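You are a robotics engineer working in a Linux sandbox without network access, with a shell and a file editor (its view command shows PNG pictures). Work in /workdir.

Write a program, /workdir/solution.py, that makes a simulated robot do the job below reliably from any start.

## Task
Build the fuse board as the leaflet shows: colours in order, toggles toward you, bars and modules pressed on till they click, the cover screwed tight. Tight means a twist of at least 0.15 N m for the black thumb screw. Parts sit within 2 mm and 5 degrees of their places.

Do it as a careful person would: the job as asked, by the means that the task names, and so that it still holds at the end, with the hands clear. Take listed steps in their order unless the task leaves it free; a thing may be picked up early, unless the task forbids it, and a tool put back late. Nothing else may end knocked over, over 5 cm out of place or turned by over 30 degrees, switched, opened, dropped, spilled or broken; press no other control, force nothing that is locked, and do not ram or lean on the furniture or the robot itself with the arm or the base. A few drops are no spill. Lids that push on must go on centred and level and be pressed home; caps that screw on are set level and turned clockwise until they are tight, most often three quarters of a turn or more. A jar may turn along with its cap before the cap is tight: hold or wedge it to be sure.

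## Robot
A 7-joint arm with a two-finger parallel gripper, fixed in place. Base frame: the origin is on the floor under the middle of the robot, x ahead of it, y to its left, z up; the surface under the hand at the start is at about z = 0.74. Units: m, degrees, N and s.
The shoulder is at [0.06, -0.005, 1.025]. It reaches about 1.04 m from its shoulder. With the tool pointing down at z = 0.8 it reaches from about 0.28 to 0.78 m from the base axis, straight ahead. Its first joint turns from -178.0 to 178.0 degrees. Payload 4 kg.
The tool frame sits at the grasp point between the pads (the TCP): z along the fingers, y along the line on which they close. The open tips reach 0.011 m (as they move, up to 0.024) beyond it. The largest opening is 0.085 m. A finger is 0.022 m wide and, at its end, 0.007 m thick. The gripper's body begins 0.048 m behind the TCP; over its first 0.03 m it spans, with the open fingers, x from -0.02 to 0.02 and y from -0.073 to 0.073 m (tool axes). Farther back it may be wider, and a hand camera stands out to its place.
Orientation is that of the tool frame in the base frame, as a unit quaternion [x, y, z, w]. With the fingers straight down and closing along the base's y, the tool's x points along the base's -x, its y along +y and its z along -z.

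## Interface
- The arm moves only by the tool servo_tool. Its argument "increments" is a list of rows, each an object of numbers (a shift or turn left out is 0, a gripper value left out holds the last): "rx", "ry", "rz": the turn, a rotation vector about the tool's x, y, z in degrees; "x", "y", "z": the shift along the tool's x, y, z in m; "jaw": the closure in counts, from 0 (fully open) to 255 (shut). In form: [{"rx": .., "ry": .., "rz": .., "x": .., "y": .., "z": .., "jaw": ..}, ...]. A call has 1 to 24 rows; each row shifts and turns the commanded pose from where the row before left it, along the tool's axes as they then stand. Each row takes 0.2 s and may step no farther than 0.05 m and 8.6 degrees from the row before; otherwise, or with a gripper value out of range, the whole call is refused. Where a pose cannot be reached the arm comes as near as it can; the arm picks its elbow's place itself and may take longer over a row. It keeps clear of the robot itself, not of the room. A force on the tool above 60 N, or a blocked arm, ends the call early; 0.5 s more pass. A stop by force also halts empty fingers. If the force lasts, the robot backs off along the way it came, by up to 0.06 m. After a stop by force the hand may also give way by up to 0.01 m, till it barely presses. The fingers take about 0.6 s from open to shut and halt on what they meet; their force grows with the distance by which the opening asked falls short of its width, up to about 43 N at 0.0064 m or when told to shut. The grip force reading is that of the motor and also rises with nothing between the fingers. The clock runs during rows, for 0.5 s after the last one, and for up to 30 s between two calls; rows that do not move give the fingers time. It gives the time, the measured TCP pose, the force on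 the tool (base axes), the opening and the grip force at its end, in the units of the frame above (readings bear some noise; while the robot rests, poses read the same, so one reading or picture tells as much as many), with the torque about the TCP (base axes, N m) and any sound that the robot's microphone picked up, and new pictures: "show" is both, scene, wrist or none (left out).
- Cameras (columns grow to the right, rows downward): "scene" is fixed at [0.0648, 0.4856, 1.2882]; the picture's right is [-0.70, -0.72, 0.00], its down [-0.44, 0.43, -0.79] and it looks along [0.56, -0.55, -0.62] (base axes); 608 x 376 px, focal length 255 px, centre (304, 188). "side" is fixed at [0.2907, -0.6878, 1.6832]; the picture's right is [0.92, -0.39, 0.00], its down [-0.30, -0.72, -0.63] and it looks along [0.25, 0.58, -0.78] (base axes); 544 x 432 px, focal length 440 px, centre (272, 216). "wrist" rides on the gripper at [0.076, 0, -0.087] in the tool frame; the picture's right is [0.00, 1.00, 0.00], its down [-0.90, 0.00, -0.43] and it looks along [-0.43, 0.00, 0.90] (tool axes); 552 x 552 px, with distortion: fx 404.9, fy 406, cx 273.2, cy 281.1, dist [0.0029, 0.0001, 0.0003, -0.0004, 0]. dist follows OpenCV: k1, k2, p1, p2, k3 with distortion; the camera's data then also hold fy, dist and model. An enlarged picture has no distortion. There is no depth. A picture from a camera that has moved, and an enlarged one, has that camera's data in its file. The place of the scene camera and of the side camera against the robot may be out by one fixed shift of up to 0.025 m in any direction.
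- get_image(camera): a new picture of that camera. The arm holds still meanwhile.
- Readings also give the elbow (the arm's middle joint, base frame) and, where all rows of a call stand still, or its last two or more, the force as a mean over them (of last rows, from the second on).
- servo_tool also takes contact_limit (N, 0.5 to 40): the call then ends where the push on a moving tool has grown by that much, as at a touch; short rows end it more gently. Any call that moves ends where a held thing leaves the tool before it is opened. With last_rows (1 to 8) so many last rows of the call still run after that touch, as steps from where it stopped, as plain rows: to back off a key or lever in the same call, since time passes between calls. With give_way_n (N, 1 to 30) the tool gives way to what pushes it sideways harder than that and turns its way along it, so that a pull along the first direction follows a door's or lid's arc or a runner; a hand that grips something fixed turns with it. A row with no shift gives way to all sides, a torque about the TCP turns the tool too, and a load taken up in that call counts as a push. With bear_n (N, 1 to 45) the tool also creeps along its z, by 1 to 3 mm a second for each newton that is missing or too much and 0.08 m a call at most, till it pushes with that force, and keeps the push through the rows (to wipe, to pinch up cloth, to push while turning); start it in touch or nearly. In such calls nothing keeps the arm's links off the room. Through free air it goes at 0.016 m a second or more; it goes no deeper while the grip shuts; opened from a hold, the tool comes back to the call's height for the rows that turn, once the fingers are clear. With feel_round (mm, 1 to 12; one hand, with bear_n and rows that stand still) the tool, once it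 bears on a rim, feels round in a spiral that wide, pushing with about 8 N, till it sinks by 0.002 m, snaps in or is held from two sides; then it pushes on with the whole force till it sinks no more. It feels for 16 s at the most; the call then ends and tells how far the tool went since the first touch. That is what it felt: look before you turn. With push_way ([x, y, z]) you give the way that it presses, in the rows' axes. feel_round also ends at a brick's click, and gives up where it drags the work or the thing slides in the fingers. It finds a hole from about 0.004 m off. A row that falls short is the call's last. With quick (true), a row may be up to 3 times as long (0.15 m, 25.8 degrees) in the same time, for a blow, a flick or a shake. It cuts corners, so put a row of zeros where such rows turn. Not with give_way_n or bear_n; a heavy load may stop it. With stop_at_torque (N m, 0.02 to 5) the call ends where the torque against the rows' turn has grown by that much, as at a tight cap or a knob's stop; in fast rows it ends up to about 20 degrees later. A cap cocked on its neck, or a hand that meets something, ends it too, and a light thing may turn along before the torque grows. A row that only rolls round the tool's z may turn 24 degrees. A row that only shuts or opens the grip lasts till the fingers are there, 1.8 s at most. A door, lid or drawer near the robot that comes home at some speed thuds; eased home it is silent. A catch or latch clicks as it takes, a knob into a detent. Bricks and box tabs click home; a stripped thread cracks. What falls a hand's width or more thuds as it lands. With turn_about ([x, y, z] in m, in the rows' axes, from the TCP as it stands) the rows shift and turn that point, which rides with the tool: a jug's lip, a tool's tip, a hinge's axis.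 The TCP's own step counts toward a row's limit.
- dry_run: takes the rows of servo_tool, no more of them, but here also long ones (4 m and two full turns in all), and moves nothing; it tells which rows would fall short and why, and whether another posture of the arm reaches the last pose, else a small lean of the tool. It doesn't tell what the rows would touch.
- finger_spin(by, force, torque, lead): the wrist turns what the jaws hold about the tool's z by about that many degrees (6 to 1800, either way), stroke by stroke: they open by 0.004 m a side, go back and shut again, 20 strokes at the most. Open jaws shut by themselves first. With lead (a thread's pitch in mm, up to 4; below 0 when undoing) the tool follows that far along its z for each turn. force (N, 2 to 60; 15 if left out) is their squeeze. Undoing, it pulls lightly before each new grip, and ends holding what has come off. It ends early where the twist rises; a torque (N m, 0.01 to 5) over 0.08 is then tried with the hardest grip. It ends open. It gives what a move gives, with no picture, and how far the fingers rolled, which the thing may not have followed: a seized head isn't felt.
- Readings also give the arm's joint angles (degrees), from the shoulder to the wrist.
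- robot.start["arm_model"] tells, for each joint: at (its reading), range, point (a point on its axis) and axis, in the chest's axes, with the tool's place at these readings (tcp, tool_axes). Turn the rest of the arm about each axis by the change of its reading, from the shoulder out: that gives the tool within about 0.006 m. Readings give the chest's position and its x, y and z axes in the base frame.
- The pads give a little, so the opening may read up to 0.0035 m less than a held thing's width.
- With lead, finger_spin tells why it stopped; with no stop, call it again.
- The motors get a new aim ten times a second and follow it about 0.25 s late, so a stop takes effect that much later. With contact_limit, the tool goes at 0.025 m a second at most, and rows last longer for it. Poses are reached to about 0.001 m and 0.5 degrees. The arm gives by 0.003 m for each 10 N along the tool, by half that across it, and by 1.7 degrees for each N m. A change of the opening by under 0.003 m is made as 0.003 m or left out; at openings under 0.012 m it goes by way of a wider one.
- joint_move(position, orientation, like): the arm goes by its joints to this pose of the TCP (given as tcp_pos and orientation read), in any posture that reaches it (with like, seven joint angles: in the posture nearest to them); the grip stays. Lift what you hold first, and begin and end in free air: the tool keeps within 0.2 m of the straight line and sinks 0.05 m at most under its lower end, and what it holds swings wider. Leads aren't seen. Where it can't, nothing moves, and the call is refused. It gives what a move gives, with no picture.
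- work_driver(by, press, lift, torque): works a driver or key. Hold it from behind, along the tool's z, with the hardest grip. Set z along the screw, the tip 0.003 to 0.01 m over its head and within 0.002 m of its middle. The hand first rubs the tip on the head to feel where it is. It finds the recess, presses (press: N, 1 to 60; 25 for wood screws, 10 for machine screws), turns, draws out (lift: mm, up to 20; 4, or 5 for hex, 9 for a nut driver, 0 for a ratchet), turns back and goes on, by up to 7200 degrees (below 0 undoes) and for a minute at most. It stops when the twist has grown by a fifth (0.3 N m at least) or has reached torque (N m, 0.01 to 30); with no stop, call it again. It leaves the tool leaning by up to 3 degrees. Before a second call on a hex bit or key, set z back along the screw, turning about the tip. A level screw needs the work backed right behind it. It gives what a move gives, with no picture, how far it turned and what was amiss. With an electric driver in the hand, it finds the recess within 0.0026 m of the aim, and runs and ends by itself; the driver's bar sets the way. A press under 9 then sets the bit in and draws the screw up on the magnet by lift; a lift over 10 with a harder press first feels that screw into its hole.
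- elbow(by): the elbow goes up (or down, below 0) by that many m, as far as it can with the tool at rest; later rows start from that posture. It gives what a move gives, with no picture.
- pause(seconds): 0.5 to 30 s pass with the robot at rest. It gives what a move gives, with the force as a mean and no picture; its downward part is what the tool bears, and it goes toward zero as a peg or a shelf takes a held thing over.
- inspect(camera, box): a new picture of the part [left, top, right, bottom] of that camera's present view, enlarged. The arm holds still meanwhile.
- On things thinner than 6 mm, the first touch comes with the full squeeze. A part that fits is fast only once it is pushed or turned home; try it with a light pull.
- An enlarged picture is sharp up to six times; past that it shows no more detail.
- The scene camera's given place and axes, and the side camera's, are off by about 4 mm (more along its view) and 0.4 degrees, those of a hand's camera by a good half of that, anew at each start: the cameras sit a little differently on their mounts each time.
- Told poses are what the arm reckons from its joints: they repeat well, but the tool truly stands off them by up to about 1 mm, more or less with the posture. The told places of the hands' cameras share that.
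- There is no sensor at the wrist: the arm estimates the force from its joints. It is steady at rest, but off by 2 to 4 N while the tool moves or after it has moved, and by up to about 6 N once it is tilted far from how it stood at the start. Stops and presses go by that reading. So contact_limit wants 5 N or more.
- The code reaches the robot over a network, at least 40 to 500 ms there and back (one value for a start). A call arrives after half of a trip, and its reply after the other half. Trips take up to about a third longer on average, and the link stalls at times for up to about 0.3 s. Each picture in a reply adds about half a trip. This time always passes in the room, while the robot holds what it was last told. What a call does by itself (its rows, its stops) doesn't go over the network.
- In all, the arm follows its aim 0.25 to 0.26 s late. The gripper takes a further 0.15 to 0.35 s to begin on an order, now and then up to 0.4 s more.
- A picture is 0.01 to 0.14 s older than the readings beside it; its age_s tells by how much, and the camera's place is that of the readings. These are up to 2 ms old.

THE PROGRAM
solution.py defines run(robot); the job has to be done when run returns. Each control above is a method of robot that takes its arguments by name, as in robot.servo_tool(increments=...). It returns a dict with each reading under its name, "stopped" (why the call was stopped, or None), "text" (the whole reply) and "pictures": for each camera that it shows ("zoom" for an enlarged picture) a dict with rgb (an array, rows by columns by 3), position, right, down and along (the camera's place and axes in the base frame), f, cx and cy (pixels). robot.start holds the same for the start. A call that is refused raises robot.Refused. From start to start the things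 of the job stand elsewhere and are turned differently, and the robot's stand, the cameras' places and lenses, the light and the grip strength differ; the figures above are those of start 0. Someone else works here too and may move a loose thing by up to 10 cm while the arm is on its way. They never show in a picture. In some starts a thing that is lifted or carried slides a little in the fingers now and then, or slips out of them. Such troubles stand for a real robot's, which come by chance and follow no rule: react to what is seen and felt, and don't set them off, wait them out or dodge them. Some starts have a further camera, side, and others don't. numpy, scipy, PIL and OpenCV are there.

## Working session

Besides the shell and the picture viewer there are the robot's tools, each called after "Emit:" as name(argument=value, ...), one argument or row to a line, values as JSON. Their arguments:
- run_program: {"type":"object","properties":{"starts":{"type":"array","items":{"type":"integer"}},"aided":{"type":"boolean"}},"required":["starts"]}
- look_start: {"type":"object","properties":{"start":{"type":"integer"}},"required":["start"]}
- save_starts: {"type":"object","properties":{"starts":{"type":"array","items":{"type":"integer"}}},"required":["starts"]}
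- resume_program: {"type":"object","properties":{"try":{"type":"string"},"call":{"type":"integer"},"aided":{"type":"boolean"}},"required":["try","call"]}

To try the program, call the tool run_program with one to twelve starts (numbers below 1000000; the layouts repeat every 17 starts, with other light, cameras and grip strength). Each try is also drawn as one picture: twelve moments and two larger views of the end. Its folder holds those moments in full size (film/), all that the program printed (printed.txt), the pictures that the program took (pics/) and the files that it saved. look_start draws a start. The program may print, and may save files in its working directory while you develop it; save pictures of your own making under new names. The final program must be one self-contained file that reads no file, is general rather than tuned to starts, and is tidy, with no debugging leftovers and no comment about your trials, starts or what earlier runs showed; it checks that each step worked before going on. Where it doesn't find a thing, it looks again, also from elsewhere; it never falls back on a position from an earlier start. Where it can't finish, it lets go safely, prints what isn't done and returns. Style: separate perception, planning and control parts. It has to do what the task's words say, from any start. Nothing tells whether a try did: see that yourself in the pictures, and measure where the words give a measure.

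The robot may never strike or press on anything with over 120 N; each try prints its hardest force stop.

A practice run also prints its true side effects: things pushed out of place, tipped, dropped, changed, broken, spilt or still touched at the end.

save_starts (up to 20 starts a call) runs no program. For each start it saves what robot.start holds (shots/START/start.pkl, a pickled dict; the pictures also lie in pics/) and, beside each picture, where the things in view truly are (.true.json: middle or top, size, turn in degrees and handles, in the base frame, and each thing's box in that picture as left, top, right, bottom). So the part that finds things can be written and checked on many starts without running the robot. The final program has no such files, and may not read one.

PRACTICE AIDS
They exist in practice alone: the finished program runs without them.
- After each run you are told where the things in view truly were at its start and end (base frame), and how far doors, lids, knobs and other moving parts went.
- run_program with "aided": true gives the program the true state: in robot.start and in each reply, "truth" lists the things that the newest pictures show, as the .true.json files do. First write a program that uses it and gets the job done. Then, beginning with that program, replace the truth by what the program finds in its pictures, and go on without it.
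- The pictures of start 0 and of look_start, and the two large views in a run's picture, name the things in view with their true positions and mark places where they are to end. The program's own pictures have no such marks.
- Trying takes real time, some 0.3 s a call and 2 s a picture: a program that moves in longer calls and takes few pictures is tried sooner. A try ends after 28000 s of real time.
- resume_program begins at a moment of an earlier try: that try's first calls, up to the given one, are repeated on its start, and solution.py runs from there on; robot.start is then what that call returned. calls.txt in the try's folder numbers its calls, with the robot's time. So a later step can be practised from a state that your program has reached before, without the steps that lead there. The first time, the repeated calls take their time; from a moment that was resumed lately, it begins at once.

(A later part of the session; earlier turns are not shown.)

Emit:
run_program(
  starts=[104,105,106,107,109,111,112,113,114,115],
)

```text
start 104: the program ran to its end; ended at 2250 s after 1106 calls; force stops 0; side effects: none; picture: runs/026_start104/film.png
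truly, at the start (base frame, m): fuse board case middle [0.561, -0.016, 0.784], turned -4.0 degrees; black cable entry middle [0.554, -0.237, 0.762], turned -90.0 degrees; black cable entry middle [0.554, -0.301, 0.762], turned -90.0 degrees; black cable entry middle [0.52, -0.177, 0.753], turned 21.0 degrees; black cable entry middle [0.492, -0.492, 0.753], turned 132.0 degrees; white fuse board cover middle [0.684, -0.333, 0.776], turned -90.0 degrees; red isolator module middle [0.784, 0.43, 0.764], turned 0.0 degrees; teal leakage module middle [0.718, 0.324, 0.789], turned -90.0 degrees; black breaker module middle [0.604, 0.363, 0.789], turned -90.0 degrees; yellow breaker module middle [0.604, 0.222, 0.789], turned -90.0 degrees; blue breaker module middle [0.604, 0.269, 0.789], turned -90.0 degrees; orange breaker module middle [0.604, 0.175, 0.789], turned -90.0 degrees; purple breaker module middle [0.604, 0.41, 0.789], turned -90.0 degrees; green breaker module middle [0.604, 0.316, 0.789], turned -90.0 degrees; grey blank module middle [0.718, 0.256, 0.785], turned -90.0 degrees; grey blank module middle [0.767, 0.151, 0.758], turned -48.0 degrees
truly, at the end (base frame, m): fuse board case middle [0.569, -0.009, 0.784], turned -90.0 degrees; black cable entry middle [0.652, -0.099, 0.781], turned 90.0 degrees; black cable entry middle [0.652, -0.04, 0.781], turned 90.0 degrees; black cable entry middle [0.652, 0.02, 0.781], turned 90.0 degrees; black cable entry middle [0.652, 0.081, 0.781], turned 90.0 degrees; white fuse board cover middle [0.57, -0.009, 0.821], turned -90.0 degrees; red isolator module middle [0.547, 0.081, 0.803], turned -90.0 degrees; teal leakage module middle [0.547, 0.045, 0.804], turned -90.0 degrees; black breaker module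 middle [0.548, 0.018, 0.804], turned -90.0 degrees; yellow breaker module middle [0.548, 0.0, 0.804], turned -90.0 degrees; blue breaker module middle [0.548, -0.018, 0.804], turned -90.0 degrees; orange breaker module middle [0.548, -0.036, 0.804], turned -90.0 degrees; purple breaker module middle [0.548, -0.054, 0.804], turned -90.0 degrees; green breaker module middle [0.548, -0.072, 0.804], turned -90.0 degrees; grey blank module middle [0.548, -0.09, 0.8], turned -90.0 degrees; grey blank module middle [0.548, -0.108, 0.8], turned 90.0 degrees
The fuse board is built. 0 setbacks

start 105: the program ran to its end; ended at 2443 s after 1231 calls; force stops 0; side effects: none; picture: runs/026_start105/film.png
truly, at the start (base frame, m): fuse board case middle [0.594, -0.134, 0.784], turned -10.0 degrees; black cable entry middle [0.498, -0.28, 0.753], turned -8.0 degrees; black cable entry middle [0.554, -0.401, 0.762], turned -90.0 degrees; black cable entry middle [0.554, -0.465, 0.762], turned -90.0 degrees; black cable entry middle [0.554, -0.529, 0.762], turned -90.0 degrees; white fuse board cover middle [0.684, -0.433, 0.776], turned -90.0 degrees; red isolator module middle [0.718, 0.298, 0.789], turned -90.0 degrees; teal leakage module middle [0.718, 0.224, 0.789], turned -90.0 degrees; black breaker module middle [0.604, 0.263, 0.789], turned -90.0 degrees; yellow breaker module middle [0.604, 0.122, 0.789], turned -90.0 degrees; blue breaker module middle [0.604, 0.169, 0.789], turned -90.0 degrees; orange breaker module middle [0.604, 0.075, 0.789], turned -90.0 degrees; purple breaker module middle [0.604, 0.31, 0.789], turned -90.0 degrees; green breaker module middle [0.604, 0.216, 0.789], turned -90.0 degrees; grey blank module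 middle [0.76, 0.045, 0.757], turned -90.0 degrees; grey blank module middle [0.765, 0.127, 0.758], turned -3.0 degrees
truly, at the end (base frame, m): fuse board case middle [0.521, -0.109, 0.784], turned -90.0 degrees; black cable entry middle [0.604, -0.02, 0.781], turned 90.0 degrees; black cable entry middle [0.604, -0.079, 0.781], turned 90.0 degrees; black cable entry middle [0.604, -0.139, 0.781], turned 90.0 degrees; black cable entry middle [0.604, -0.199, 0.781], turned 90.0 degrees; white fuse board cover middle [0.522, -0.11, 0.821], turned -90.0 degrees; red isolator module middle [0.499, -0.019, 0.803], turned -90.0 degrees; teal leakage module middle [0.499, -0.055, 0.804], turned -90.0 degrees; black breaker module middle [0.5, -0.082, 0.804], turned -90.0 degrees; yellow breaker module middle [0.5, -0.1, 0.804], turned -90.0 degrees; blue breaker module middle [0.5, -0.118, 0.804], turned -90.0 degrees; orange breaker module middle [0.5, -0.136, 0.804], turned -90.0 degrees; purple breaker module middle [0.5, -0.154, 0.804], turned -90.0 degrees; green breaker module middle [0.5, -0.172, 0.804], turned -90.0 degrees; grey blank module middle [0.499, -0.19, 0.799], turned -90.0 degrees; grey blank module middle [0.5, -0.208, 0.8], turned 90.0 degrees
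The fuse board is built. 11 setbacks

start 106: the program ran to its end; ended at 1983 s after 1135 calls; force stops 0; side effects: none; picture: runs/026_start106/film.png
truly, at the start (base frame, m): fuse board case middle [0.52, -0.04, 0.784], turned -3.0 degrees; black cable entry middle [0.558, -0.292, 0.762], turned -90.0 degrees; black cable entry middle [0.584, -0.21, 0.753], turned 53.0 degrees; black cable entry middle [0.517, -0.253, 0.762], turned 72.0 degrees; black cable entry middle [0.571, -0.525, 0.762], turned 28.0 degrees; white fuse board cover middle [0.688, -0.388, 0.776], turned -90.0 degrees; red isolator module middle [0.794, 0.347, 0.763], turned 0.0 degrees; teal leakage module middle [0.718, 0.274, 0.789], turned -90.0 degrees; black breaker module middle [0.604, 0.313, 0.789], turned -90.0 degrees; yellow breaker module middle [0.604, 0.172, 0.789], turned -90.0 degrees; blue breaker module middle [0.604, 0.219, 0.789], turned -90.0 degrees; orange breaker module middle [0.604, 0.125, 0.789], turned -90.0 degrees; purple breaker module middle [0.604, 0.36, 0.789], turned -90.0 degrees; green breaker module middle [0.604, 0.266, 0.789], turned -90.0 degrees; grey blank module middle [0.767, 0.217, 0.758], turned -1.0 degrees; grey blank module middle [0.702, 0.105, 0.758], turned -93.0 degrees
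truly, at the end (base frame, m): fuse board case middle [0.509, -0.08, 0.784], turned -90.0 degrees; black cable entry middle [0.591, -0.051, 0.781], turned 90.0 degrees; black cable entry middle [0.59, -0.17, 0.781], turned 90.0 degrees; black cable entry middle [0.592, 0.009, 0.781], turned -90.0 degrees; black cable entry middle [0.591, -0.111, 0.781], turned 90.0 degrees; white fuse board cover middle [0.51, -0.08, 0.821], turned -91.0 degrees; red isolator module middle [0.488, 0.01, 0.803], turned -90.0 degrees; teal leakage module middle [0.487, -0.026, 0.803], turned -90.0 degrees; black breaker module middle [0.488, -0.053, 0.804], turned -90.0 degrees; yellow breaker module middle [0.487, -0.07, 0.803], turned -90.0 degrees; blue breaker module middle [0.487, -0.088, 0.803], turned -90.0 degrees; orange breaker module middle [0.487, -0.106, 0.803], turned -90.0 degrees; purple breaker module middle [0.487, -0.125, 0.804], turned -90.0 degrees; green breaker module middle [0.487, -0.142, 0.803], turned -90.0 degrees; grey blank module middle [0.486, -0.179, 0.8], turned -90.0 degrees; grey blank module middle [0.486, -0.161, 0.8], turned 90.0 degrees
The fuse board is built. 0 setbacks

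start 107: the program ran to its end; ended at 1968 s after 1133 calls; force stops 0; side effects: none; picture: runs/026_start107/film.png
truly, at the start (base frame, m): fuse board case middle [0.555, 0.03, 0.784], turned -90.0 degrees; black cable entry middle [0.482, -0.131, 0.752], turned 180.0 degrees; black cable entry middle [0.504, -0.251, 0.762], turned -90.0 degrees; black cable entry middle [0.504, -0.315, 0.762], turned -90.0 degrees; black cable entry middle [0.504, -0.379, 0.762], turned -90.0 degrees; white fuse board cover middle [0.634, -0.283, 0.776], turned -90.0 degrees; red isolator module middle [0.668, 0.448, 0.789], turned -90.0 degrees; teal leakage module middle [0.668, 0.374, 0.789], turned -90.0 degrees; black breaker module middle [0.554, 0.413, 0.789], turned -90.0 degrees; yellow breaker module middle [0.554, 0.272, 0.789], turned -90.0 degrees; blue breaker module middle [0.554, 0.319, 0.789], turned -90.0 degrees; orange breaker module middle [0.554, 0.225, 0.789], turned -90.0 degrees; purple breaker module middle [0.554, 0.46, 0.789], turned -90.0 degrees; green breaker module middle [0.554, 0.366, 0.789], turned -90.0 degrees; grey blank module middle [0.715, 0.32, 0.758], turned 15.0 degrees; grey blank module middle [0.67, 0.221, 0.784], turned -98.0 degrees
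truly, at the end (base frame, m): fuse board case middle [0.554, 0.03, 0.784], turned -90.0 degrees; black cable entry middle [0.636, -0.061, 0.781], turned -90.0 degrees; black cable entry middle [0.637, 0.119, 0.781], turned 90.0 degrees; black cable entry middle [0.637, 0.059, 0.781], turned 90.0 degrees; black cable entry middle [0.637, -0.001, 0.781], turned 90.0 degrees; white fuse board cover middle [0.555, 0.03, 0.821], turned -90.0 degrees; red isolator module middle [0.533, 0.12, 0.804], turned -90.0 degrees; teal leakage module middle [0.532, 0.084, 0.803], turned -90.0 degrees; black breaker module middle [0.533, 0.057, 0.804], turned -90.0 degrees; yellow breaker module middle [0.533, 0.039, 0.804], turned -90.0 degrees; blue breaker module middle [0.532, 0.021, 0.804], turned -90.0 degrees; orange breaker module middle [0.532, 0.003, 0.804], turned -90.0 degrees; purple breaker module middle [0.532, -0.015, 0.804], turned -90.0 degrees; green breaker module middle [0.532, -0.033, 0.804], turned -90.0 degrees; grey blank module middle [0.531, -0.069, 0.799], turned 89.0 degrees; grey blank module middle [0.532, -0.052, 0.799], turned 89.0 degrees
The fuse board is built. 2 setbacks

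start 109: the program ran to its end; ended at 1876 s after 1071 calls; force stops 0; side effects: none; picture: runs/026_start109/film.png
truly, at the start (base frame, m): fuse board case middle [0.566, -0.025, 0.784], turned 13.0 degrees; black cable entry middle [0.583, -0.198, 0.762], turned -119.0 degrees; black cable entry middle [0.604, -0.301, 0.762], turned -90.0 degrees; black cable entry middle [0.604, -0.365, 0.762], turned -90.0 degrees; black cable entry middle [0.621, -0.465, 0.762], turned 36.0 degrees; white fuse board cover middle [0.734, -0.333, 0.776], turned -90.0 degrees; red isolator module middle [0.802, 0.429, 0.764], turned 89.0 degrees; teal leakage module middle [0.761, 0.299, 0.789], turned -91.0 degrees; black breaker module middle [0.647, 0.339, 0.789], turned -91.0 degrees; yellow breaker module middle [0.646, 0.198, 0.789], turned -91.0 degrees; blue breaker module middle [0.646, 0.245, 0.789], turned -91.0 degrees; orange breaker module middle [0.645, 0.151, 0.789], turned -91.0 degrees; purple breaker module middle [0.648, 0.386, 0.789], turned -91.0 degrees; green breaker module middle [0.647, 0.292, 0.789], turned -91.0 degrees; grey blank module middle [0.799, 0.14, 0.758], turned -38.0 degrees; grey blank module middle [0.759, 0.175, 0.785], turned -91.0 degrees
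truly, at the end (base frame, m): fuse board case middle [0.459, -0.029, 0.784], turned -90.0 degrees; black cable entry middle [0.542, 0.06, 0.781], turned -90.0 degrees; black cable entry middle [0.542, 0.0, 0.781], turned 90.0 degrees; black cable entry middle [0.542, -0.06, 0.781], turned -90.0 degrees; black cable entry middle [0.542, -0.12, 0.781], turned 90.0 degrees; white fuse board cover middle [0.46, -0.029, 0.821], turned -90.0 degrees; red isolator module middle [0.438, 0.061, 0.804], turned -90.0 degrees; teal leakage module middle [0.437, 0.024, 0.803], turned -90.0 degrees; black breaker module middle [0.438, -0.002, 0.803], turned -90.0 degrees; yellow breaker module middle [0.438, -0.02, 0.804], turned -90.0 degrees; blue breaker module middle [0.438, -0.038, 0.804], turned -90.0 degrees; orange breaker module middle [0.438, -0.056, 0.804], turned -90.0 degrees; purple breaker module middle [0.438, -0.074, 0.804], turned -90.0 degrees; green breaker module middle [0.438, -0.092, 0.804], turned -90.0 degrees; grey blank module middle [0.437, -0.129, 0.8], turned -90.0 degrees; grey blank module middle [0.437, -0.11, 0.8], turned -90.0 degrees
The fuse board is built. 4 setbacks

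start 111: the program ran to its end; ended at 2180 s after 1067 calls; force stops 0; side effects: none; picture: runs/026_start111/film.png
truly, at the start (base frame, m): fuse board case middle [0.619, 0.019, 0.784], turned -1.0 degrees; black cable entry middle [0.633, -0.158, 0.753], turned -22.0 degrees; black cable entry middle [0.518, -0.345, 0.762], turned 27.0 degrees; black cable entry middle [0.566, -0.368, 0.762], turned -88.0 degrees; black cable entry middle [0.57, -0.469, 0.762], turned 85.0 degrees; white fuse board cover middle [0.695, -0.333, 0.776], turned -88.0 degrees; red isolator module middle [0.784, 0.399, 0.764], turned 0.0 degrees; teal leakage module middle [0.718, 0.324, 0.789], turned -90.0 degrees; black breaker module middle [0.604, 0.363, 0.789], turned -90.0 degrees; yellow breaker module middle [0.604, 0.222, 0.789], turned -90.0 degrees; blue breaker module middle [0.604, 0.269, 0.789], turned -90.0 degrees; orange breaker module middle [0.604, 0.175, 0.789], turned -90.0 degrees; purple breaker module middle [0.604, 0.41, 0.789], turned -90.0 degrees; green breaker module middle [0.604, 0.316, 0.789], turned -90.0 degrees; grey blank module middle [0.718, 0.256, 0.785], turned -90.0 degrees; grey blank module middle [0.757, 0.166, 0.758], turned -23.0 degrees
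truly, at the end (base frame, m): fuse board case middle [0.521, -0.028, 0.784], turned -90.0 degrees; black cable entry middle [0.603, -0.118, 0.781], turned -90.0 degrees; black cable entry middle [0.603, 0.062, 0.781], turned -90.0 degrees; black cable entry middle [0.603, 0.002, 0.781], turned -90.0 degrees; black cable entry middle [0.603, -0.058, 0.781], turned 90.0 degrees; white fuse board cover middle [0.521, -0.028, 0.821], turned -90.0 degrees; red isolator module middle [0.499, 0.062, 0.803], turned -90.0 degrees; teal leakage module middle [0.499, 0.026, 0.804], turned -90.0 degrees; black breaker module middle [0.499, -0.001, 0.803], turned -90.0 degrees; yellow breaker module middle [0.499, -0.019, 0.804], turned -90.0 degrees; blue breaker module middle [0.499, -0.037, 0.804], turned -90.0 degrees; orange breaker module middle [0.499, -0.055, 0.804], turned -90.0 degrees; purple breaker module middle [0.499, -0.073, 0.803], turned -90.0 degrees; green breaker module middle [0.499, -0.091, 0.804], turned -90.0 degrees; grey blank module middle [0.499, -0.109, 0.799], turned -90.0 degrees; grey blank module middle [0.499, -0.127, 0.799], turned 90.0 degrees
The fuse board is built. 0 setbacks

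start 112: the program ran to its end; ended at 2311 s after 1200 calls; force stops 0; side effects: fuse screw0 on the floor; picture: runs/026_start112/film.png
truly, at the start (base frame, m): fuse board case middle [0.497, -0.124, 0.784], turned 167.0 degrees; black cable entry middle [0.504, -0.337, 0.762], turned -90.0 degrees; black cable entry middle [0.477, -0.464, 0.762], turned 72.0 degrees; black cable entry middle [0.498, -0.299, 0.762], turned 176.0 degrees; black cable entry middle [0.487, -0.593, 0.753], turned 141.0 degrees; white fuse board cover middle [0.634, -0.433, 0.776], turned -90.0 degrees; red isolator module middle [0.744, 0.348, 0.762], turned 50.0 degrees; teal leakage module middle [0.668, 0.224, 0.789], turned -90.0 degrees; black breaker module middle [0.554, 0.263, 0.789], turned -90.0 degrees; yellow breaker module middle [0.554, 0.122, 0.789], turned -90.0 degrees; blue breaker module middle [0.554, 0.169, 0.789], turned -90.0 degrees; orange breaker module middle [0.554, 0.075, 0.789], turned -90.0 degrees; purple breaker module middle [0.554, 0.31, 0.789], turned -90.0 degrees; green breaker module middle [0.554, 0.216, 0.789], turned -90.0 degrees; grey blank module middle [0.668, 0.156, 0.785], turned -90.0 degrees; grey blank module middle [0.717, 0.07, 0.758], turned 19.0 degrees
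truly, at the end (base frame, m): fuse board case middle [0.539, -0.12, 0.784], turned -90.0 degrees; black cable entry middle [0.622, -0.21, 0.781], turned -90.0 degrees; black cable entry middle [0.622, -0.03, 0.781], turned 90.0 degrees; black cable entry middle [0.622, -0.15, 0.781], turned 91.0 degrees; black cable entry middle [0.622, -0.09, 0.781], turned -90.0 degrees; white fuse board cover middle [0.539, -0.12, 0.821], turned -90.0 degrees; red isolator module middle [0.517, -0.03, 0.804], turned -90.0 degrees; teal leakage module middle [0.517, -0.066, 0.804], turned -90.0 degrees; black breaker module middle [0.518, -0.093, 0.804], turned -90.0 degrees; yellow breaker module middle [0.518, -0.111, 0.804], turned -90.0 degrees; blue breaker module middle [0.518, -0.129, 0.804], turned -90.0 degrees; orange breaker module middle [0.518, -0.147, 0.804], turned -90.0 degrees; purple breaker module middle [0.518, -0.165, 0.804], turned -90.0 degrees; green breaker module middle [0.518, -0.183, 0.804], turned -90.0 degrees; grey blank module middle [0.517, -0.201, 0.799], turned 90.0 degrees; grey blank module middle [0.517, -0.219, 0.799], turned 90.0 degrees
Not done: fit the thumb screw; tighten the thumb screw; tighten the thumb screw. 20 setbacks

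start 113: the program ran to its end; ended at 2150 s after 1170 calls; force stops 0; side effects: none; picture: runs/026_start113/film.png
truly, at the start (base frame, m): fuse board case middle [0.633, -0.071, 0.784], turned -158.0 degrees; black cable entry middle [0.625, -0.305, 0.762], turned 94.0 degrees; black cable entry middle [0.604, -0.351, 0.762], turned -90.0 degrees; black cable entry middle [0.604, -0.415, 0.762], turned -90.0 degrees; black cable entry middle [0.604, -0.479, 0.762], turned -90.0 degrees; white fuse board cover middle [0.734, -0.383, 0.776], turned -90.0 degrees; red isolator module middle [0.838, 0.347, 0.763], turned 0.0 degrees; teal leakage module middle [0.768, 0.274, 0.789], turned -90.0 degrees; black breaker module middle [0.654, 0.313, 0.789], turned -90.0 degrees; yellow breaker module middle [0.654, 0.172, 0.789], turned -90.0 degrees; blue breaker module middle [0.654, 0.219, 0.789], turned -90.0 degrees; orange breaker module middle [0.654, 0.125, 0.789], turned -90.0 degrees; purple breaker module middle [0.654, 0.36, 0.789], turned -90.0 degrees; green breaker module middle [0.654, 0.266, 0.789], turned -90.0 degrees; grey blank module middle [0.768, 0.206, 0.785], turned -90.0 degrees; grey blank module middle [0.819, 0.142, 0.758], turned -4.0 degrees
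truly, at the end (base frame, m): fuse board case middle [0.52, -0.08, 0.784], turned -90.0 degrees; black cable entry middle [0.603, -0.17, 0.781], turned -89.0 degrees; black cable entry middle [0.603, -0.11, 0.781], turned 90.0 degrees; black cable entry middle [0.602, -0.049, 0.781], turned -90.0 degrees; black cable entry middle [0.602, 0.01, 0.781], turned -90.0 degrees; white fuse board cover middle [0.52, -0.08, 0.821], turned -90.0 degrees; red isolator module middle [0.497, 0.01, 0.804], turned -90.0 degrees; teal leakage module middle [0.497, -0.026, 0.804], turned -90.0 degrees; black breaker module middle [0.498, -0.053, 0.803], turned -90.0 degrees; yellow breaker module middle [0.498, -0.071, 0.804], turned -90.0 degrees; blue breaker module middle [0.498, -0.089, 0.804], turned -90.0 degrees; orange breaker module middle [0.498, -0.107, 0.804], turned -90.0 degrees; purple breaker module middle [0.498, -0.125, 0.804], turned -90.0 degrees; green breaker module middle [0.499, -0.143, 0.804], turned -90.0 degrees; grey blank module middle [0.498, -0.162, 0.799], turned -90.0 degrees; grey blank module middle [0.498, -0.179, 0.799], turned 90.0 degrees
The fuse board is built. 5 setbacks

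start 114: the program ran to its end; ended at 2279 s after 1237 calls; force stops 0; side effects: none; picture: runs/026_start114/film.png
truly, at the start (base frame, m): fuse board case middle [0.609, -0.144, 0.784], turned -5.0 degrees; black cable entry middle [0.554, -0.337, 0.762], turned -90.0 degrees; black cable entry middle [0.554, -0.401, 0.762], turned -90.0 degrees; black cable entry middle [0.554, -0.465, 0.762], turned -90.0 degrees; black cable entry middle [0.554, -0.529, 0.762], turned -90.0 degrees; white fuse board cover middle [0.684, -0.433, 0.776], turned -90.0 degrees; red isolator module middle [0.718, 0.298, 0.789], turned -90.0 degrees; teal leakage module middle [0.718, 0.224, 0.789], turned -90.0 degrees; black breaker module middle [0.604, 0.263, 0.789], turned -90.0 degrees; yellow breaker module middle [0.604, 0.122, 0.789], turned -90.0 degrees; blue breaker module middle [0.604, 0.169, 0.789], turned -90.0 degrees; orange breaker module middle [0.604, 0.075, 0.789], turned -90.0 degrees; purple breaker module middle [0.604, 0.31, 0.789], turned -90.0 degrees; green breaker module middle [0.604, 0.216, 0.789], turned -90.0 degrees; grey blank module middle [0.775, 0.166, 0.757], turned 0.0 degrees; grey blank module middle [0.718, 0.1, 0.785], turned -90.0 degrees
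truly, at the end (base frame, m): fuse board case middle [0.52, -0.132, 0.784], turned -90.0 degrees; black cable entry middle [0.603, -0.162, 0.781], turned 90.0 degrees; black cable entry middle [0.603, -0.042, 0.781], turned 90.0 degrees; black cable entry middle [0.603, -0.222, 0.781], turned 90.0 degrees; black cable entry middle [0.603, -0.102, 0.781], turned 90.0 degrees; white fuse board cover middle [0.52, -0.132, 0.821], turned -90.0 degrees; red isolator module middle [0.498, -0.041, 0.803], turned -90.0 degrees; teal leakage module middle [0.498, -0.077, 0.804], turned -90.0 degrees; black breaker module middle [0.499, -0.104, 0.804], turned -90.0 degrees; yellow breaker module middle [0.499, -0.122, 0.804], turned -90.0 degrees; blue breaker module middle [0.498, -0.14, 0.804], turned -90.0 degrees; orange breaker module middle [0.498, -0.158, 0.804], turned -90.0 degrees; purple breaker module middle [0.498, -0.176, 0.804], turned -90.0 degrees; green breaker module middle [0.498, -0.194, 0.804], turned -90.0 degrees; grey blank module middle [0.498, -0.231, 0.799], turned -90.0 degrees; grey blank module middle [0.498, -0.212, 0.8], turned -90.0 degrees
The fuse board is built. 6 setbacks

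start 115: the program ran to its end; ended at 2335 s after 1066 calls; force stops 0; side effects: none; picture: runs/026_start115/film.png
truly, at the start (base frame, m): fuse board case middle [0.524, -0.011, 0.784], turned -180.0 degrees; black cable entry middle [0.503, -0.153, 0.753], turned 115.0 degrees; black cable entry middle [0.554, -0.301, 0.762], turned -90.0 degrees; black cable entry middle [0.554, -0.365, 0.762], turned -90.0 degrees; black cable entry middle [0.56, -0.465, 0.762], turned -146.0 degrees; white fuse board cover middle [0.684, -0.333, 0.776], turned -90.0 degrees; red isolator module middle [0.718, 0.398, 0.789], turned -90.0 degrees; teal leakage module middle [0.787, 0.255, 0.764], turned 0.0 degrees; black breaker module middle [0.604, 0.363, 0.789], turned -90.0 degrees; yellow breaker module middle [0.604, 0.222, 0.789], turned -90.0 degrees; blue breaker module middle [0.604, 0.269, 0.789], turned -90.0 degrees; orange breaker module middle [0.604, 0.175, 0.789], turned -90.0 degrees; purple breaker module middle [0.604, 0.41, 0.789], turned -90.0 degrees; green breaker module middle [0.604, 0.316, 0.789], turned -90.0 degrees; grey blank module middle [0.698, 0.142, 0.756], turned -90.0 degrees; grey blank module middle [0.718, 0.2, 0.785], turned -90.0 degrees
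truly, at the end (base frame, m): fuse board case middle [0.502, -0.03, 0.784], turned -90.0 degrees; black cable entry middle [0.585, 0.06, 0.781], turned 90.0 degrees; black cable entry middle [0.584, -0.06, 0.781], turned -90.0 degrees; black cable entry middle [0.584, 0.0, 0.781], turned -90.0 degrees; black cable entry middle [0.583, -0.12, 0.781], turned -90.0 degrees; white fuse board cover middle [0.502, -0.029, 0.821], turned -90.0 degrees; red isolator module middle [0.48, 0.061, 0.804], turned -90.0 degrees; teal leakage module middle [0.48, 0.025, 0.804], turned -90.0 degrees; black breaker module middle [0.48, -0.002, 0.804], turned -90.0 degrees; yellow breaker module middle [0.48, -0.02, 0.804], turned -90.0 degrees; blue breaker module middle [0.48, -0.038, 0.804], turned -90.0 degrees; orange breaker module middle [0.48, -0.056, 0.804], turned -90.0 degrees; purple breaker module middle [0.48, -0.074, 0.804], turned -90.0 degrees; green breaker module middle [0.48, -0.092, 0.803], turned -90.0 degrees; grey blank module middle [0.479, -0.128, 0.8], turned -91.0 degrees; grey blank module middle [0.479, -0.11, 0.799], turned 90.0 degrees
The fuse board is built. 4 setbacks
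```

```bash
cd /workdir; cp -r src /tmp/src_026; grep -n -e '^!!' -e '^==' -e ' pick' -e put_down -e 'S thumb' -e thud -e blocker runs/026_start112/log.txt | cut -c1-200 | grep -v 'not to be seen' | head -90; cat runs/026_start112/printed.txt | head
```

```text
1:== 0 look the table over call 0 t 0 cpu 1 pics 0
75:  S thumb screw [454.7 317.8 762.4 168.   -3.   -1.1] 2.0
76:  S thumb screw [393.7  36.7 753.3  -5.4   0.7  -1.2] 2.0
78:== 1 stand the case facing the robot call 79 t 172.8 cpu 44 pics 35
85: pick case [  0.  -22.   48.2 180.    0.  180. ] w35 c1.0 lean0
93: put_down [ 540. -120.  740.  -90.    0.    0.] lean0
109:== 2 fit the blue bar call 111 t 248.6 cpu 47 pics 43
113: pick blue bar [  0.    0.   29.9   0.    0.  180. ] w14 c0.5 lean0
145:== 3 fit the green bar call 143 t 295.7 cpu 49 pics 49
150: pick green bar [ 0.  22.1 11.6  0.   0.  90. ] w23 c1.1 lean0
159: put_down [ 324.9 -434.2  747.   -40.    -0.    90. ] lean0
170: pick green bar [  0.   10.4  15.5  90.   30.  180. ] w84 c2.1 lean60
206:== 4 fit the cable entry call 199 t 388.2 cpu 52 pics 60
212: pick cable entry [ -0.    0.   39.9   0.    0.  180. ] w14 c0.4 lean0
237:== 5 fit the cable entry call 227 t 437.8 cpu 55 pics 67
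244: pick cable entry [ -5.2   0.   42.1   0.  -15.  180. ] w14 c0.6 lean15
270:== 6 fit the cable entry call 257 t 493.2 cpu 57 pics 74
276: pick cable entry [ 17.    0.   37.4 180.    0.  180. ] w14 c1.2 lean0
302:== 7 fit the cable entry call 286 t 547.3 cpu 59 pics 81
311: pick cable entry [ -0.    0.   39.9   0.    0.  180. ] w14 c0.4 lean1
335:== 8 stand the case facing the robot call 317 t 604.0 cpu 63 pics 90
336:== 9 fit the red isolator call 317 t 604.0 cpu 63 pics 90
342: pick red isolator [ 17.7   0.   58.7   0.  -60.    0. ] w45 c1.0 lean20
351: put_down [549.9 414.9 757.8 -40.  -90.    0. ] lean30
363: pick red isolator [ 16.4   0.   67.    0.   30.  180. ] w45 c0.4 lean60
397:== 10 fit the teal leakage module call 371 t 703.4 cpu 66 pics 102
401: pick teal leakage module [  0.2   0.   66.4   0.    0.  180. ] w45 c0.3 lean0
432:== 11 fit the black breaker call 400 t 753.2 cpu 69 pics 109
437: pick black breaker [  5.2   0.   66.4   0.    0.  180. ] w45 c0.5 lean0
470:== 12 fit the yellow breaker call 432 t 804.6 cpu 72 pics 116
474: pick yellow breaker [  5.2   0.   66.4   0.    0.  180. ] w45 c0.5 lean0
505:== 13 fit the blue breaker call 461 t 852.9 cpu 75 pics 123
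509: pick blue breaker [  5.2   0.   66.4   0.    0.  180. ] w45 c0.5 lean0
540:== 14 fit the orange breaker call 490 t 901.8 cpu 78 pics 130
544: pick orange breaker [  5.2   0.   66.4   0.    0.  180. ] w45 c0.5 lean0
576:== 15 fit the purple breaker call 520 t 950.8 cpu 81 pics 137
580: pick purple breaker [  5.2   0.   66.4   0.    0.  180. ] w45 c0.5 lean0
612:== 16 fit the green breaker call 550 t 1002.9 cpu 84 pics 144
616: pick green breaker [  5.2   0.   66.4   0.    0.  180. ] w45 c0.5 lean0
648:== 17 fit the blank call 580 t 1054.2 cpu 87 pics 151
653: pick blank [  5.2   0.   66.4   0.    0.  180. ] w45 c0.4 lean1
686:== 18 fit the blank call 612 t 1109.8 cpu 92 pics 158
690: pick blank [-18.6   0.   32.  180.  -90.    0. ] w54 c0.6 lean0
699: put_down [366.1 205.5 748.8 100.   90.    0. ] lean1
711: pick blank [-18.    0.   38.6   0.  -45.  180. ] w54 c1.0 lean44
720: put_down [360. 240. 740. 140.   0.   0.] lean46
735: pick blank [  5.2   0.   66.4   0.    0.  180. ] w45 c0.4 lean0
769:== 19 fit the comb call 688 t 1255.1 cpu 100 pics 177
774: pick comb [  0.  -24.1  15.3  90.   75.    0. ] w30 c2.0 lean15
783: put_down [323.7 235.6 745.   40.    0.  -90. ] lean15
795: pick comb [  0.  -18.3  29.5 -90.   30.  180. ] w30 c2.0 lean60
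811:   #727 1326s se1 cont=8.0 [486.  248.3 799.4] e0.4/0.2 rel[ 0.2  0.2 11. ] F [ 0.9 -0.4  0.9] w30.0   {'heard': 'thud'}
812:   #728 1326s se1 cont=8.0 [485.9 248.2 796.3] e0.7/0.3 rel[0.3 0.1 7.9] F [ 1.7 -0.3  1. ] w30.0   {'heard': 'thud'}
821: pick comb [  0.    5.2  33.1 -90.    0.  180. ] w30 c1.1 lean0
851:== 20 fit the cover call 763 t 1376.8 cpu 105 pics 193
856: pick cover [-11.7  25.   68.8   0.  -15.  180. ] w14 c0.7 lean15
885:== 21 fit the thumb screw call 791 t 1421.8 cpu 109 pics 200
890: pick thumb screw [  2.5  -0.   29.3  -0.    0.  180. ] w25 c1.1 lean0
915:== 22 fit the thumb screw call 818 t 1474.5 cpu 114 pics 207
925:!! #830 Could not fit the thumb screw yet: it is not where it was.
936:!! #841 Could not fit the thumb screw yet: the arm fell short.
961:!! #877 Could not fit the thumb screw yet: it is not where it was.
976:!! #896 Could not fit the thumb screw yet: it is not where it was.
992:!! #916 Could not fit the thumb screw yet: it is not where it was.
1008:!! #936 Could not fit the thumb screw yet: it is not where it was.
1022:!! #954 Could not fit the thumb screw yet: it is not where it was.
1036:!! #972 Could not fit the thumb screw yet: it is not where it was.
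1051:!! #991 Could not fit the thumb screw yet: it is not where it was.
1065:!! #1009 Could not fit the thumb screw yet: it is not where it was.
1080:!! #1028 Could not fit the thumb screw yet: it is not where it was.
1095:!! #1047 Could not fit the thumb screw yet: it is not where it was.
1110:!! #1066 Could not fit the thumb screw yet: it is not where it was.
1125:!! #1085 Could not fit the thumb screw yet: it is not where it was.
1140:!! #1104 Could not fit the thumb screw yet: it is not where it was.
1156:!! #1124 Could not fit the thumb screw yet: it is not where it was.
1171:!! #1143 Could not fit the thumb screw yet: it is not where it was.
1187:!! #1163 Could not fit the thumb screw yet: it is not where it was.
1200:!! #1180 Could not fit the thumb screw yet: it is not where it was.
1215:!! #1199 Could not fit the thumb screw yet: it is not where it was.
1217:!! #1200 Not done: fit the thumb screw; tighten the thumb screw; tighten the thumb screw.
Not done: fit the thumb screw; tighten the thumb screw; tighten the thumb screw. 20 setbacks
```

View /workdir/runs/026_start112/film.png

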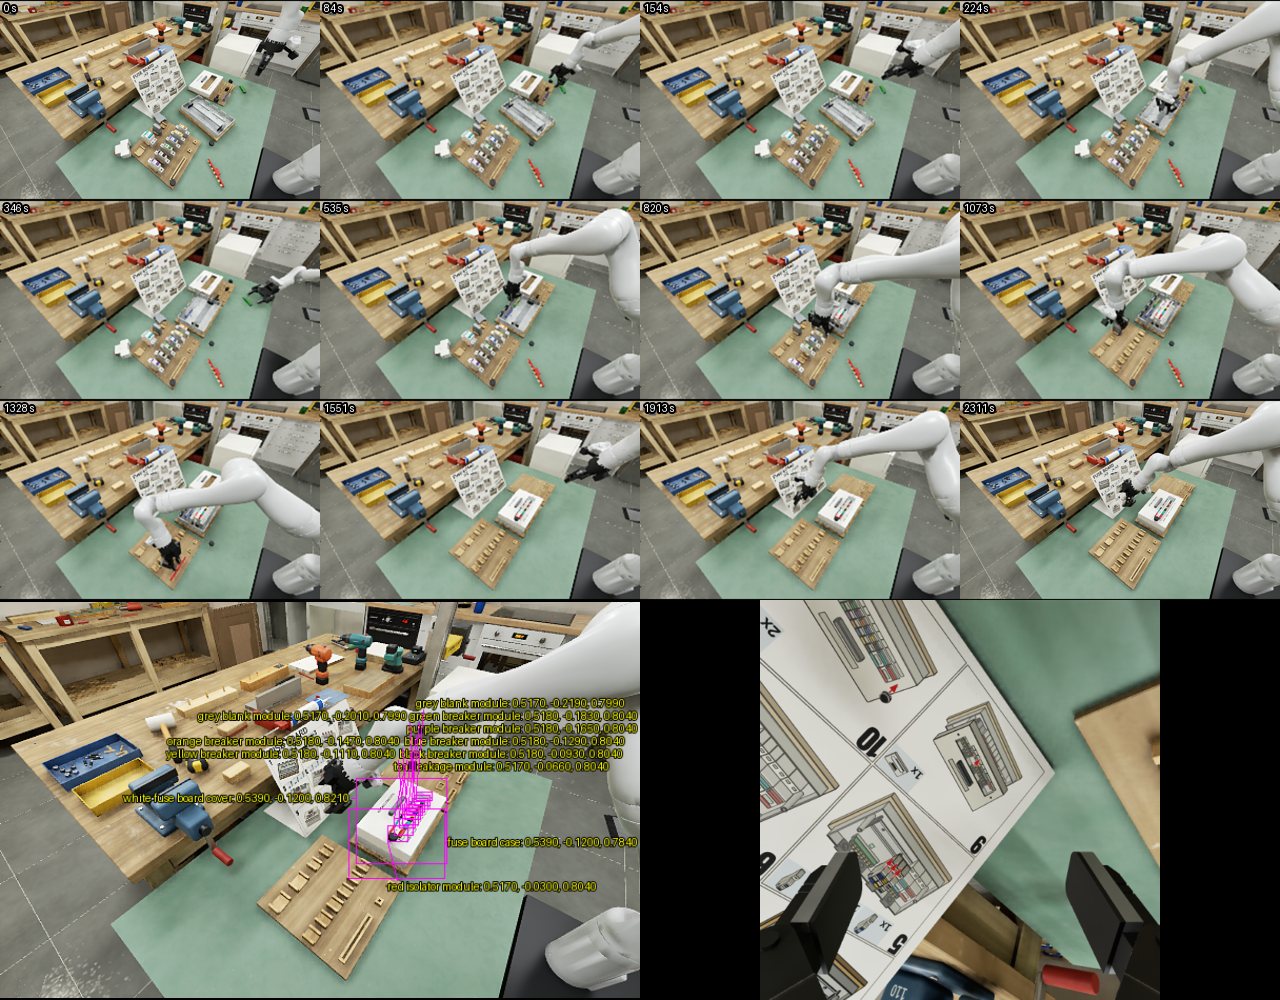

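```bash
cd /workdir; sed -n 769,822p runs/026_start112/log.txt | cut -c1-200; sed -n 41,77p runs/026_start112/log.txt | cut -c1-200; cat dev/show.py
```

```text
== 19 fit the comb call 688 t 1255.1 cpu 100 pics 177
   #689 1261s se24  [334.8 129.5 865. ] e1.4/0.2  F [ 0.4 -0.9  0.3] w85.1 q[  8  22  -5 122 -15  46 -22]  
   #690 1262s se2  [335.3 129.5 859.5] e1.4/0.4  F [ 0.6 -1.6  0.2] w85.1 q[  8  22  -5 122 -15  45 -22]  
   #692 1266s se17  [280.7 192.  847.5] e1.1/0.4  F [ 1.  -3.7 -1.5] w85.1 q[ 67  28   0 124  34  49 -64]  
 refine comb [691, 693] [323.1 154.  744.7 144.1   0.4 -89.2] -> [323.5 154.  745.1 144.6   0.  -90.1] sight2.0 agr0.86 new0.85 sup0.78 mk1.00
 pick comb [  0.  -24.1  15.3  90.   75.    0. ] w30 c2.0 lean15
   #694 1270s se11  [320.7 149.6 802.3] e1.3/0.4  F [-0.5 -0.9 -0.9] w45.2 q[ 23  34 -17 119  20  44   0]  
 last_look 695 [ 0.5  0.8 -0.2] sight1.00 agr0.75 sup0.78
   #696 1271s se2 cont=12 [319.  148.3 793.4] e0.9/0.1  F [ 1.  -3.4  0.4] w45.2   
   #697 1272s se4 cont=8.0 [317.4 145.4 780.6] e1.4/0.2  F [ 0.8 -2.   0.7] w45.2   
   #698 1274s se4 cont=8.0 [316.1 142.9 768.9] e1.8/0.2  F [-0.9 -2.4  0.7] w45.2   
   #699 1276s se1  [316.  142.8 768.8] e1.8/0.2  F [-0.8 -2.5  0.9] w30.0 q[ 24  38 -14 122  22  38  -2]  
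   #700 1278s se7 cont=20 [315.5 142.4 798.7] e1.4/0.2  F [ 1.  -2.5 -1.8] w30.0   
 hold 701 [-0.7  0.1 -0.5  0.1  0.5 -0.1] sup0.80 agr0.73
 put_down [323.7 235.6 745.   40.    0.  -90. ] lean15
   #702 1284s se24  [317.9 231.  882.1] e1.5/0.2  F [ 0.5 -2.6 -0.6] w30.0 q[ 26  21  -7 117 -14  46 -57]  
   #703 1286s se10  [315.3 246.6 797.1] e1.3/0.5  F [ 1.2 -1.5  0.9] w30.0 q[ 25  33  -8 123 -24  29 -60]  
 hold 704 [-0.2 -0.   0.3  0.   0.2  0. ] sup0.77 agr0.72
   #705 1288s se7 cont=10 [315.8 246.3 771.9] e1.0/0.4  F [-0.6 -1.8 -0.7] w30.0   
   #706 1290s se14 cont=6 [315.8 246.5 769. ] e7.6/0.2  F [ 0.2 -1.2  1.5] w30.0  TOUCH 
   #707 1292s se1  [315.7 246.5 769. ] e0.1/0.0  F [-0.1 -1.2  1. ] w45.6 q[ 24  37  -9 123 -25  25 -58]  
   #708 1293s se4  [321.3 239.2 802.8] e0.6/0.0  F [ 0.8 -1.3 -0.9] w45.6 q[ 24  32  -7 122 -23  31 -59]  
   #709 1295s se9  [321.9 238.9 869.4] e0.4/0.1  F [ 0.8 -0.9 -0.3] w45.6 q[ 26  23  -4 118 -20  44 -64]  
   #710 1297s se5  [325.7 216.8 862. ] e0.4/0.1  F [ 0.3 -1.   0.9] w85.1 q[ 22  21  -4 124 -23  36 -61]  
   #712 1302s se22  [286.5 276.7 853.1] e0.6/0.1  F [ 0.5 -4.9 -1.1] w85.1 q[ 64  33  -7 110  30  57 -50]  
 refine comb [711, 713] [324.5 236.1 745.5  39.9  -0.1 -89.9] -> [324.4 236.1 745.   40.   -0.  -90.2] sight2.0 agr0.83 new0.82 sup0.75 mk1.00
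 pick comb [  0.  -18.3  29.5 -90.   30.  180. ] w30 c2.0 lean60
   #714 1307s se20  [286.  282.7 780.2] e0.7/0.1  F [-1.6 -5.8 -1.5] w45.2 q[  99   64   25   96   22   67 -146]  
 last_look 715 [-0.5  0.   0. ] sight1.00 agr0.76 sup0.76
   #716 1309s se2 cont=12 [290.3 275.5 776.1] e0.6/0.2  F [-2.7 -3.6 -2.4] w45.2   
   #717 1310s se4 cont=8.0 [298.2 267.5 769.4] e0.4/0.2  F [-1.7 -3.2 -1.9] w45.2   
   #718 1311s se4 cont=8.0 [304.8 258.8 763. ] e0.4/0.2  F [-1.9 -4.9 -1.3] w45.2   
   #719 1313s se1  [304.6 258.9 762.8] e0.6/0.4  F [-2.  -3.9 -1.4] w30.0 q[  98   66   26  100   23   62 -147]  
   #720 1315s se7 cont=20 [305.2 259.4 793.2] e0.5/0.4  F [-1.7 -4.1 -4. ] w30.0   
 hold 721 [ 0.2 -0.1  0.2  0.   1.3 -0.2] sup0.76 agr0.69
   #722 1321s se24  [467.5 253.6 893.7] e0.4/0.3  F [ 0.1 -1.   0. ] w30.0 q[ 27  50  -1  64  -6  92 -32]  
   #723 1323s se9  [485.7 248.4 806.6] e0.7/0.2  F [ 0.8 -0.1  1.2] w30.0 q[ 21  60  -4  60  -8  88 -22]  
 hold 724 [ 0.   0.   0.2 -0.  -0.3 -0. ] sup0.73 agr0.71
 adjust [-0.2  0.  -1.4 -0.1] gain0.97 err0.5
 line_up lean31 sight0.14 agr0.31 sup0.48 case [553.7 192.5 -90.1] doubt0.5
   #725 1324s se1 cont=8.0 [486.4 248.3 804.1] e0.9/0.2 rel[ 0.2  0.6 15.7] F [0.4 0.2 0.8] w30.0   
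   #726 1325s se1 cont=8.0 [485.3 249.2 801.1] e0.8/0.3 rel[-0.7 -0.5 12.7] F [0.2 0.3 1.1] w30.0   
   #727 1326s se1 cont=8.0 [486.  248.3 799.4] e0.4/0.2 rel[ 0.2  0.2 11. ] F [ 0.9 -0.4  0.9] w30.0   {'heard': 'thud'}
   #728 1326s se1 cont=8.0 [485.9 248.2 796.3] e0.7/0.3 rel[0.3 0.1 7.9] F [ 1.7 -0.3  1. ] w30.0   {'heard': 'thud'}
   #729 1328s se5 cont=7 [485.4 247.9 789.8] e6.1/0.3 rel[ 0.6 -0.4  1.4] F [-1.  -0.7  2.2] w30.0  TOUCH 
   #730 1330s se5 bear=2 [485.5 247.8 789.9] e0.1/0.1 rel[ 0.7 -0.3  1.5] F [ 0.3 -0.8  0.8] w30.0   
   #731 1331s se1  [485.5 247.8 789.9] e0.0/0.0 rel[ 0.7 -0.3  1.5] F [ 0.2 -1.1  1.2] w45.6 q[ 21  61  -4  62  -8  85 -21]  
   #732 1332s se4  [503.3 247.9 819.9] e0.2/0.1 rel[ 0.6 17.5 31.5] F [-0.4  0.2  0.7] w45.6 q[ 21  61  -4  56  -8  91 -22]  
   #733 1335s se8  [504.1 248.1 871.1] e0.9/0.1 rel[ 0.4 18.3 82.7] F [ 0.2 -1.  -0.9] w45.6 q[ 21  58  -4  53  -9  97 -23]  
   #734 1337s se8  [491.1 259.8 879.8] e0.5/0.3 rel[-11.3   5.3  91.4] F [ 0.2 -2.5  0.5] w85.1 q[ 31  46   3  69  -5  80 -42]  
   #736 1342s se19  [437.9 236.9 877.7] e1.1/0.4 rel[ 11.6 -47.9  89.3] F [ 0.  -1.8 -2.1] w85.1 q[  48   22   22  120  -25   24 -106]  
 refine comb [735, 737] [467.8 248.6 758.2  89.9  -0.    0. ] -> [466.3 248.4 758.3  90.1   0.    0.1] sight1.9 agr0.84 new0.83 sup0.75 mk1.00
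 pick comb [  0.    5.2  33.1 -90.    0.  180. ] w30 c1.1 lean0
   #738 1347s se19  [461.4 249.3 826.5] e0.9/0.5  F [ 1.7 -1.9 -0.6] w45.2 q[ 30  37  -2  98   2  45 -34]  
   #59 147s se8  [ 387.6  208.8 1057.2] e1.5/0.2  F [ 0.9 -2.  -0.9] w85.1 q[ 41  -7   8 118   1  41  -1]  
   #61 149s se8  [ 442.8   71.4 1057.7] e0.6/0.2  F [ 0.6 -1.1 -1.6] w85.1 q[ 29  -8  17 118   4  41  -3]  
   #63 151s se8  [ 441.4  -77.1 1057.9] e0.5/0.3  F [ 1.1 -2.1 -0.5] w85.1 q[ 21  -9  29 119   8  41  -7]  
   #65 154s se8  [ 380.7 -220.5 1058.3] e1.0/0.4  F [ 0.6 -4.  -1.6] w85.1 q[  9 -10  37 119  12  42 -12]  
   #67 157s se10  [ 592.5 -323.5 1035.9] e0.7/0.1  F [-1.4 -2.9 -1.9] w85.1 q[ -6  26  39  90 -30  40  25]  
   #69 159s se10  [ 672.2 -111.4 1035.6] e1.6/0.5  F [ 0.6 -4.2 -1.6] w85.1 q[ 13  25  34  90 -26  39  21]  
   #71 162s se10  [ 670.8  116.8 1036. ] e1.6/0.5  F [ 0.  -4.8 -0.9] w85.1 q[ 30  24  29  90 -22  37  17]  
   #73 165s se10  [ 588.   327.9 1034.8] e2.5/0.4  F [-0.4 -2.9 -0.5] w85.1 q[ 47  23  23  90 -17  37  14]  
   #74 166s se1  [ 590.   327.4 1037. ] e1.0/0.5  F [-1.1 -2.9 -0.7] w85.1 q[ 46  23  22  90 -18  37  15]  
   #76 168s se10  [ 437.2  495.2 1036.7] e1.1/0.3  F [ 2.  -1.4 -0.6] w85.1 q[ 64  23  17  90 -13  36  11]  
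   #78 173s se17  [ 630.2  107.3 1056.2] e1.3/0.6  F [ 0.1 -3.3 -1. ] w85.1 q[  9  12  -1 115 -32   2  32]  
 review [0, 0, 0, 0, 0, 0, 0, 0, 0, 0, 0, 47, 50, 52, 54, 58, 60, 62, 64, 66, 68, 70, 72, 75, 77, 79] [('thumb screw', array([393.7,  36.7, 753.3,  -5.4,   0.7,  -1.2]))]
  S case [ 496.1 -123.7  739.9  166.7    0.     0. ] 2.0
  S module tray [553.8 192.8 740.1 -90.    0.   -0. ] 3.0
  S cover tray [ 503.2 -432.2  740.2  -89.9    0.     0. ] 2.0
  S cover [ 633.5 -432.7  749.4  -90.    -0.1    0.1] 2.0
  S leaflet [ 786.4 -122.   740.   -90.6    0.    -0. ] 3.0
  S comb [323.4 154.4 745.  144.6   0.2 -89.2] 2.0
  S red isolator [719.9 319.  769.   51.6 -80.3 178.8] 2.0
  S teal leakage module [668.  224.3 749.4 -90.2  -0.1   0.2] 2.0
  S black breaker [554.1 263.5 749.4 -90.1   0.1   0. ] 2.0
  S yellow breaker [553.8 122.3 749.4 -90.1  -0.    0. ] 2.0
  S blue breaker [554.3 169.4 749.1 -90.   -0.    0.2] 2.0
  S orange breaker [553.7  75.3 749.4 -90.    0.    0. ] 2.0
  S purple breaker [554.1 310.4 749.5 -90.   -0.1  -0. ] 2.0
  S green breaker [554.2 216.4 749.5 -90.   -0.1   0.1] 2.0
  S blue bar [ 454.9 -368.   757.1  -90.     0.    -0.1] 0.9000000000000001
  S green bar [ 390.2 -553.1  751.6  -57.1    8.2   90.2] 2.0
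  S blank [667.8 156.3 749.8  90.1   0.2   0. ] 2.0
  S blank [682.5  78.9 757.4  14.5  89.1  28.9] 2.0
  S cable entry [ 503.2 -336.8  749.3  -89.9   -0.6   -0.2] 2.0
  S cable entry [ 497.3 -298.6  749.2  176.2    0.1   -0.2] 2.0
  S cable entry [ 476.1 -463.3  749.  -107.7   -0.    -0.1] 0.9000000000000001
  S cable entry [ 486.6 -591.8  739.4  -39.3   -0.     0. ] 0.9000000000000001
  S thumb screw [454.7 317.8 762.4 168.   -3.   -1.1] 2.0
  S thumb screw [393.7  36.7 753.3  -5.4   0.7  -1.2] 2.0
corr [-1.6 -0.6  0.5  0.2  0.   0. ]
exec(open('/workdir/dev/lib.py').read())
# show.py run n,n,n [cols] [scale] [o]
ims=[]
for n in sys.argv[2].split(','):
    p,sc=getp(sys.argv[1],n)
    im=overlay(p,[(t.kind,t.frame) for t in sc.others()],1,sc.views([p])[0]) if len(sys.argv)>5 else p.rgb.copy()
    cv2.putText(im,n,(5,25),0,0.8,(255,0,0),2); ims.append(im)
mont(ims,int(sys.argv[3]) if len(sys.argv)>3 else 3,'/workdir/v/a.png',float(sys.argv[4]) if len(sys.argv)>4 else 0.7)
```

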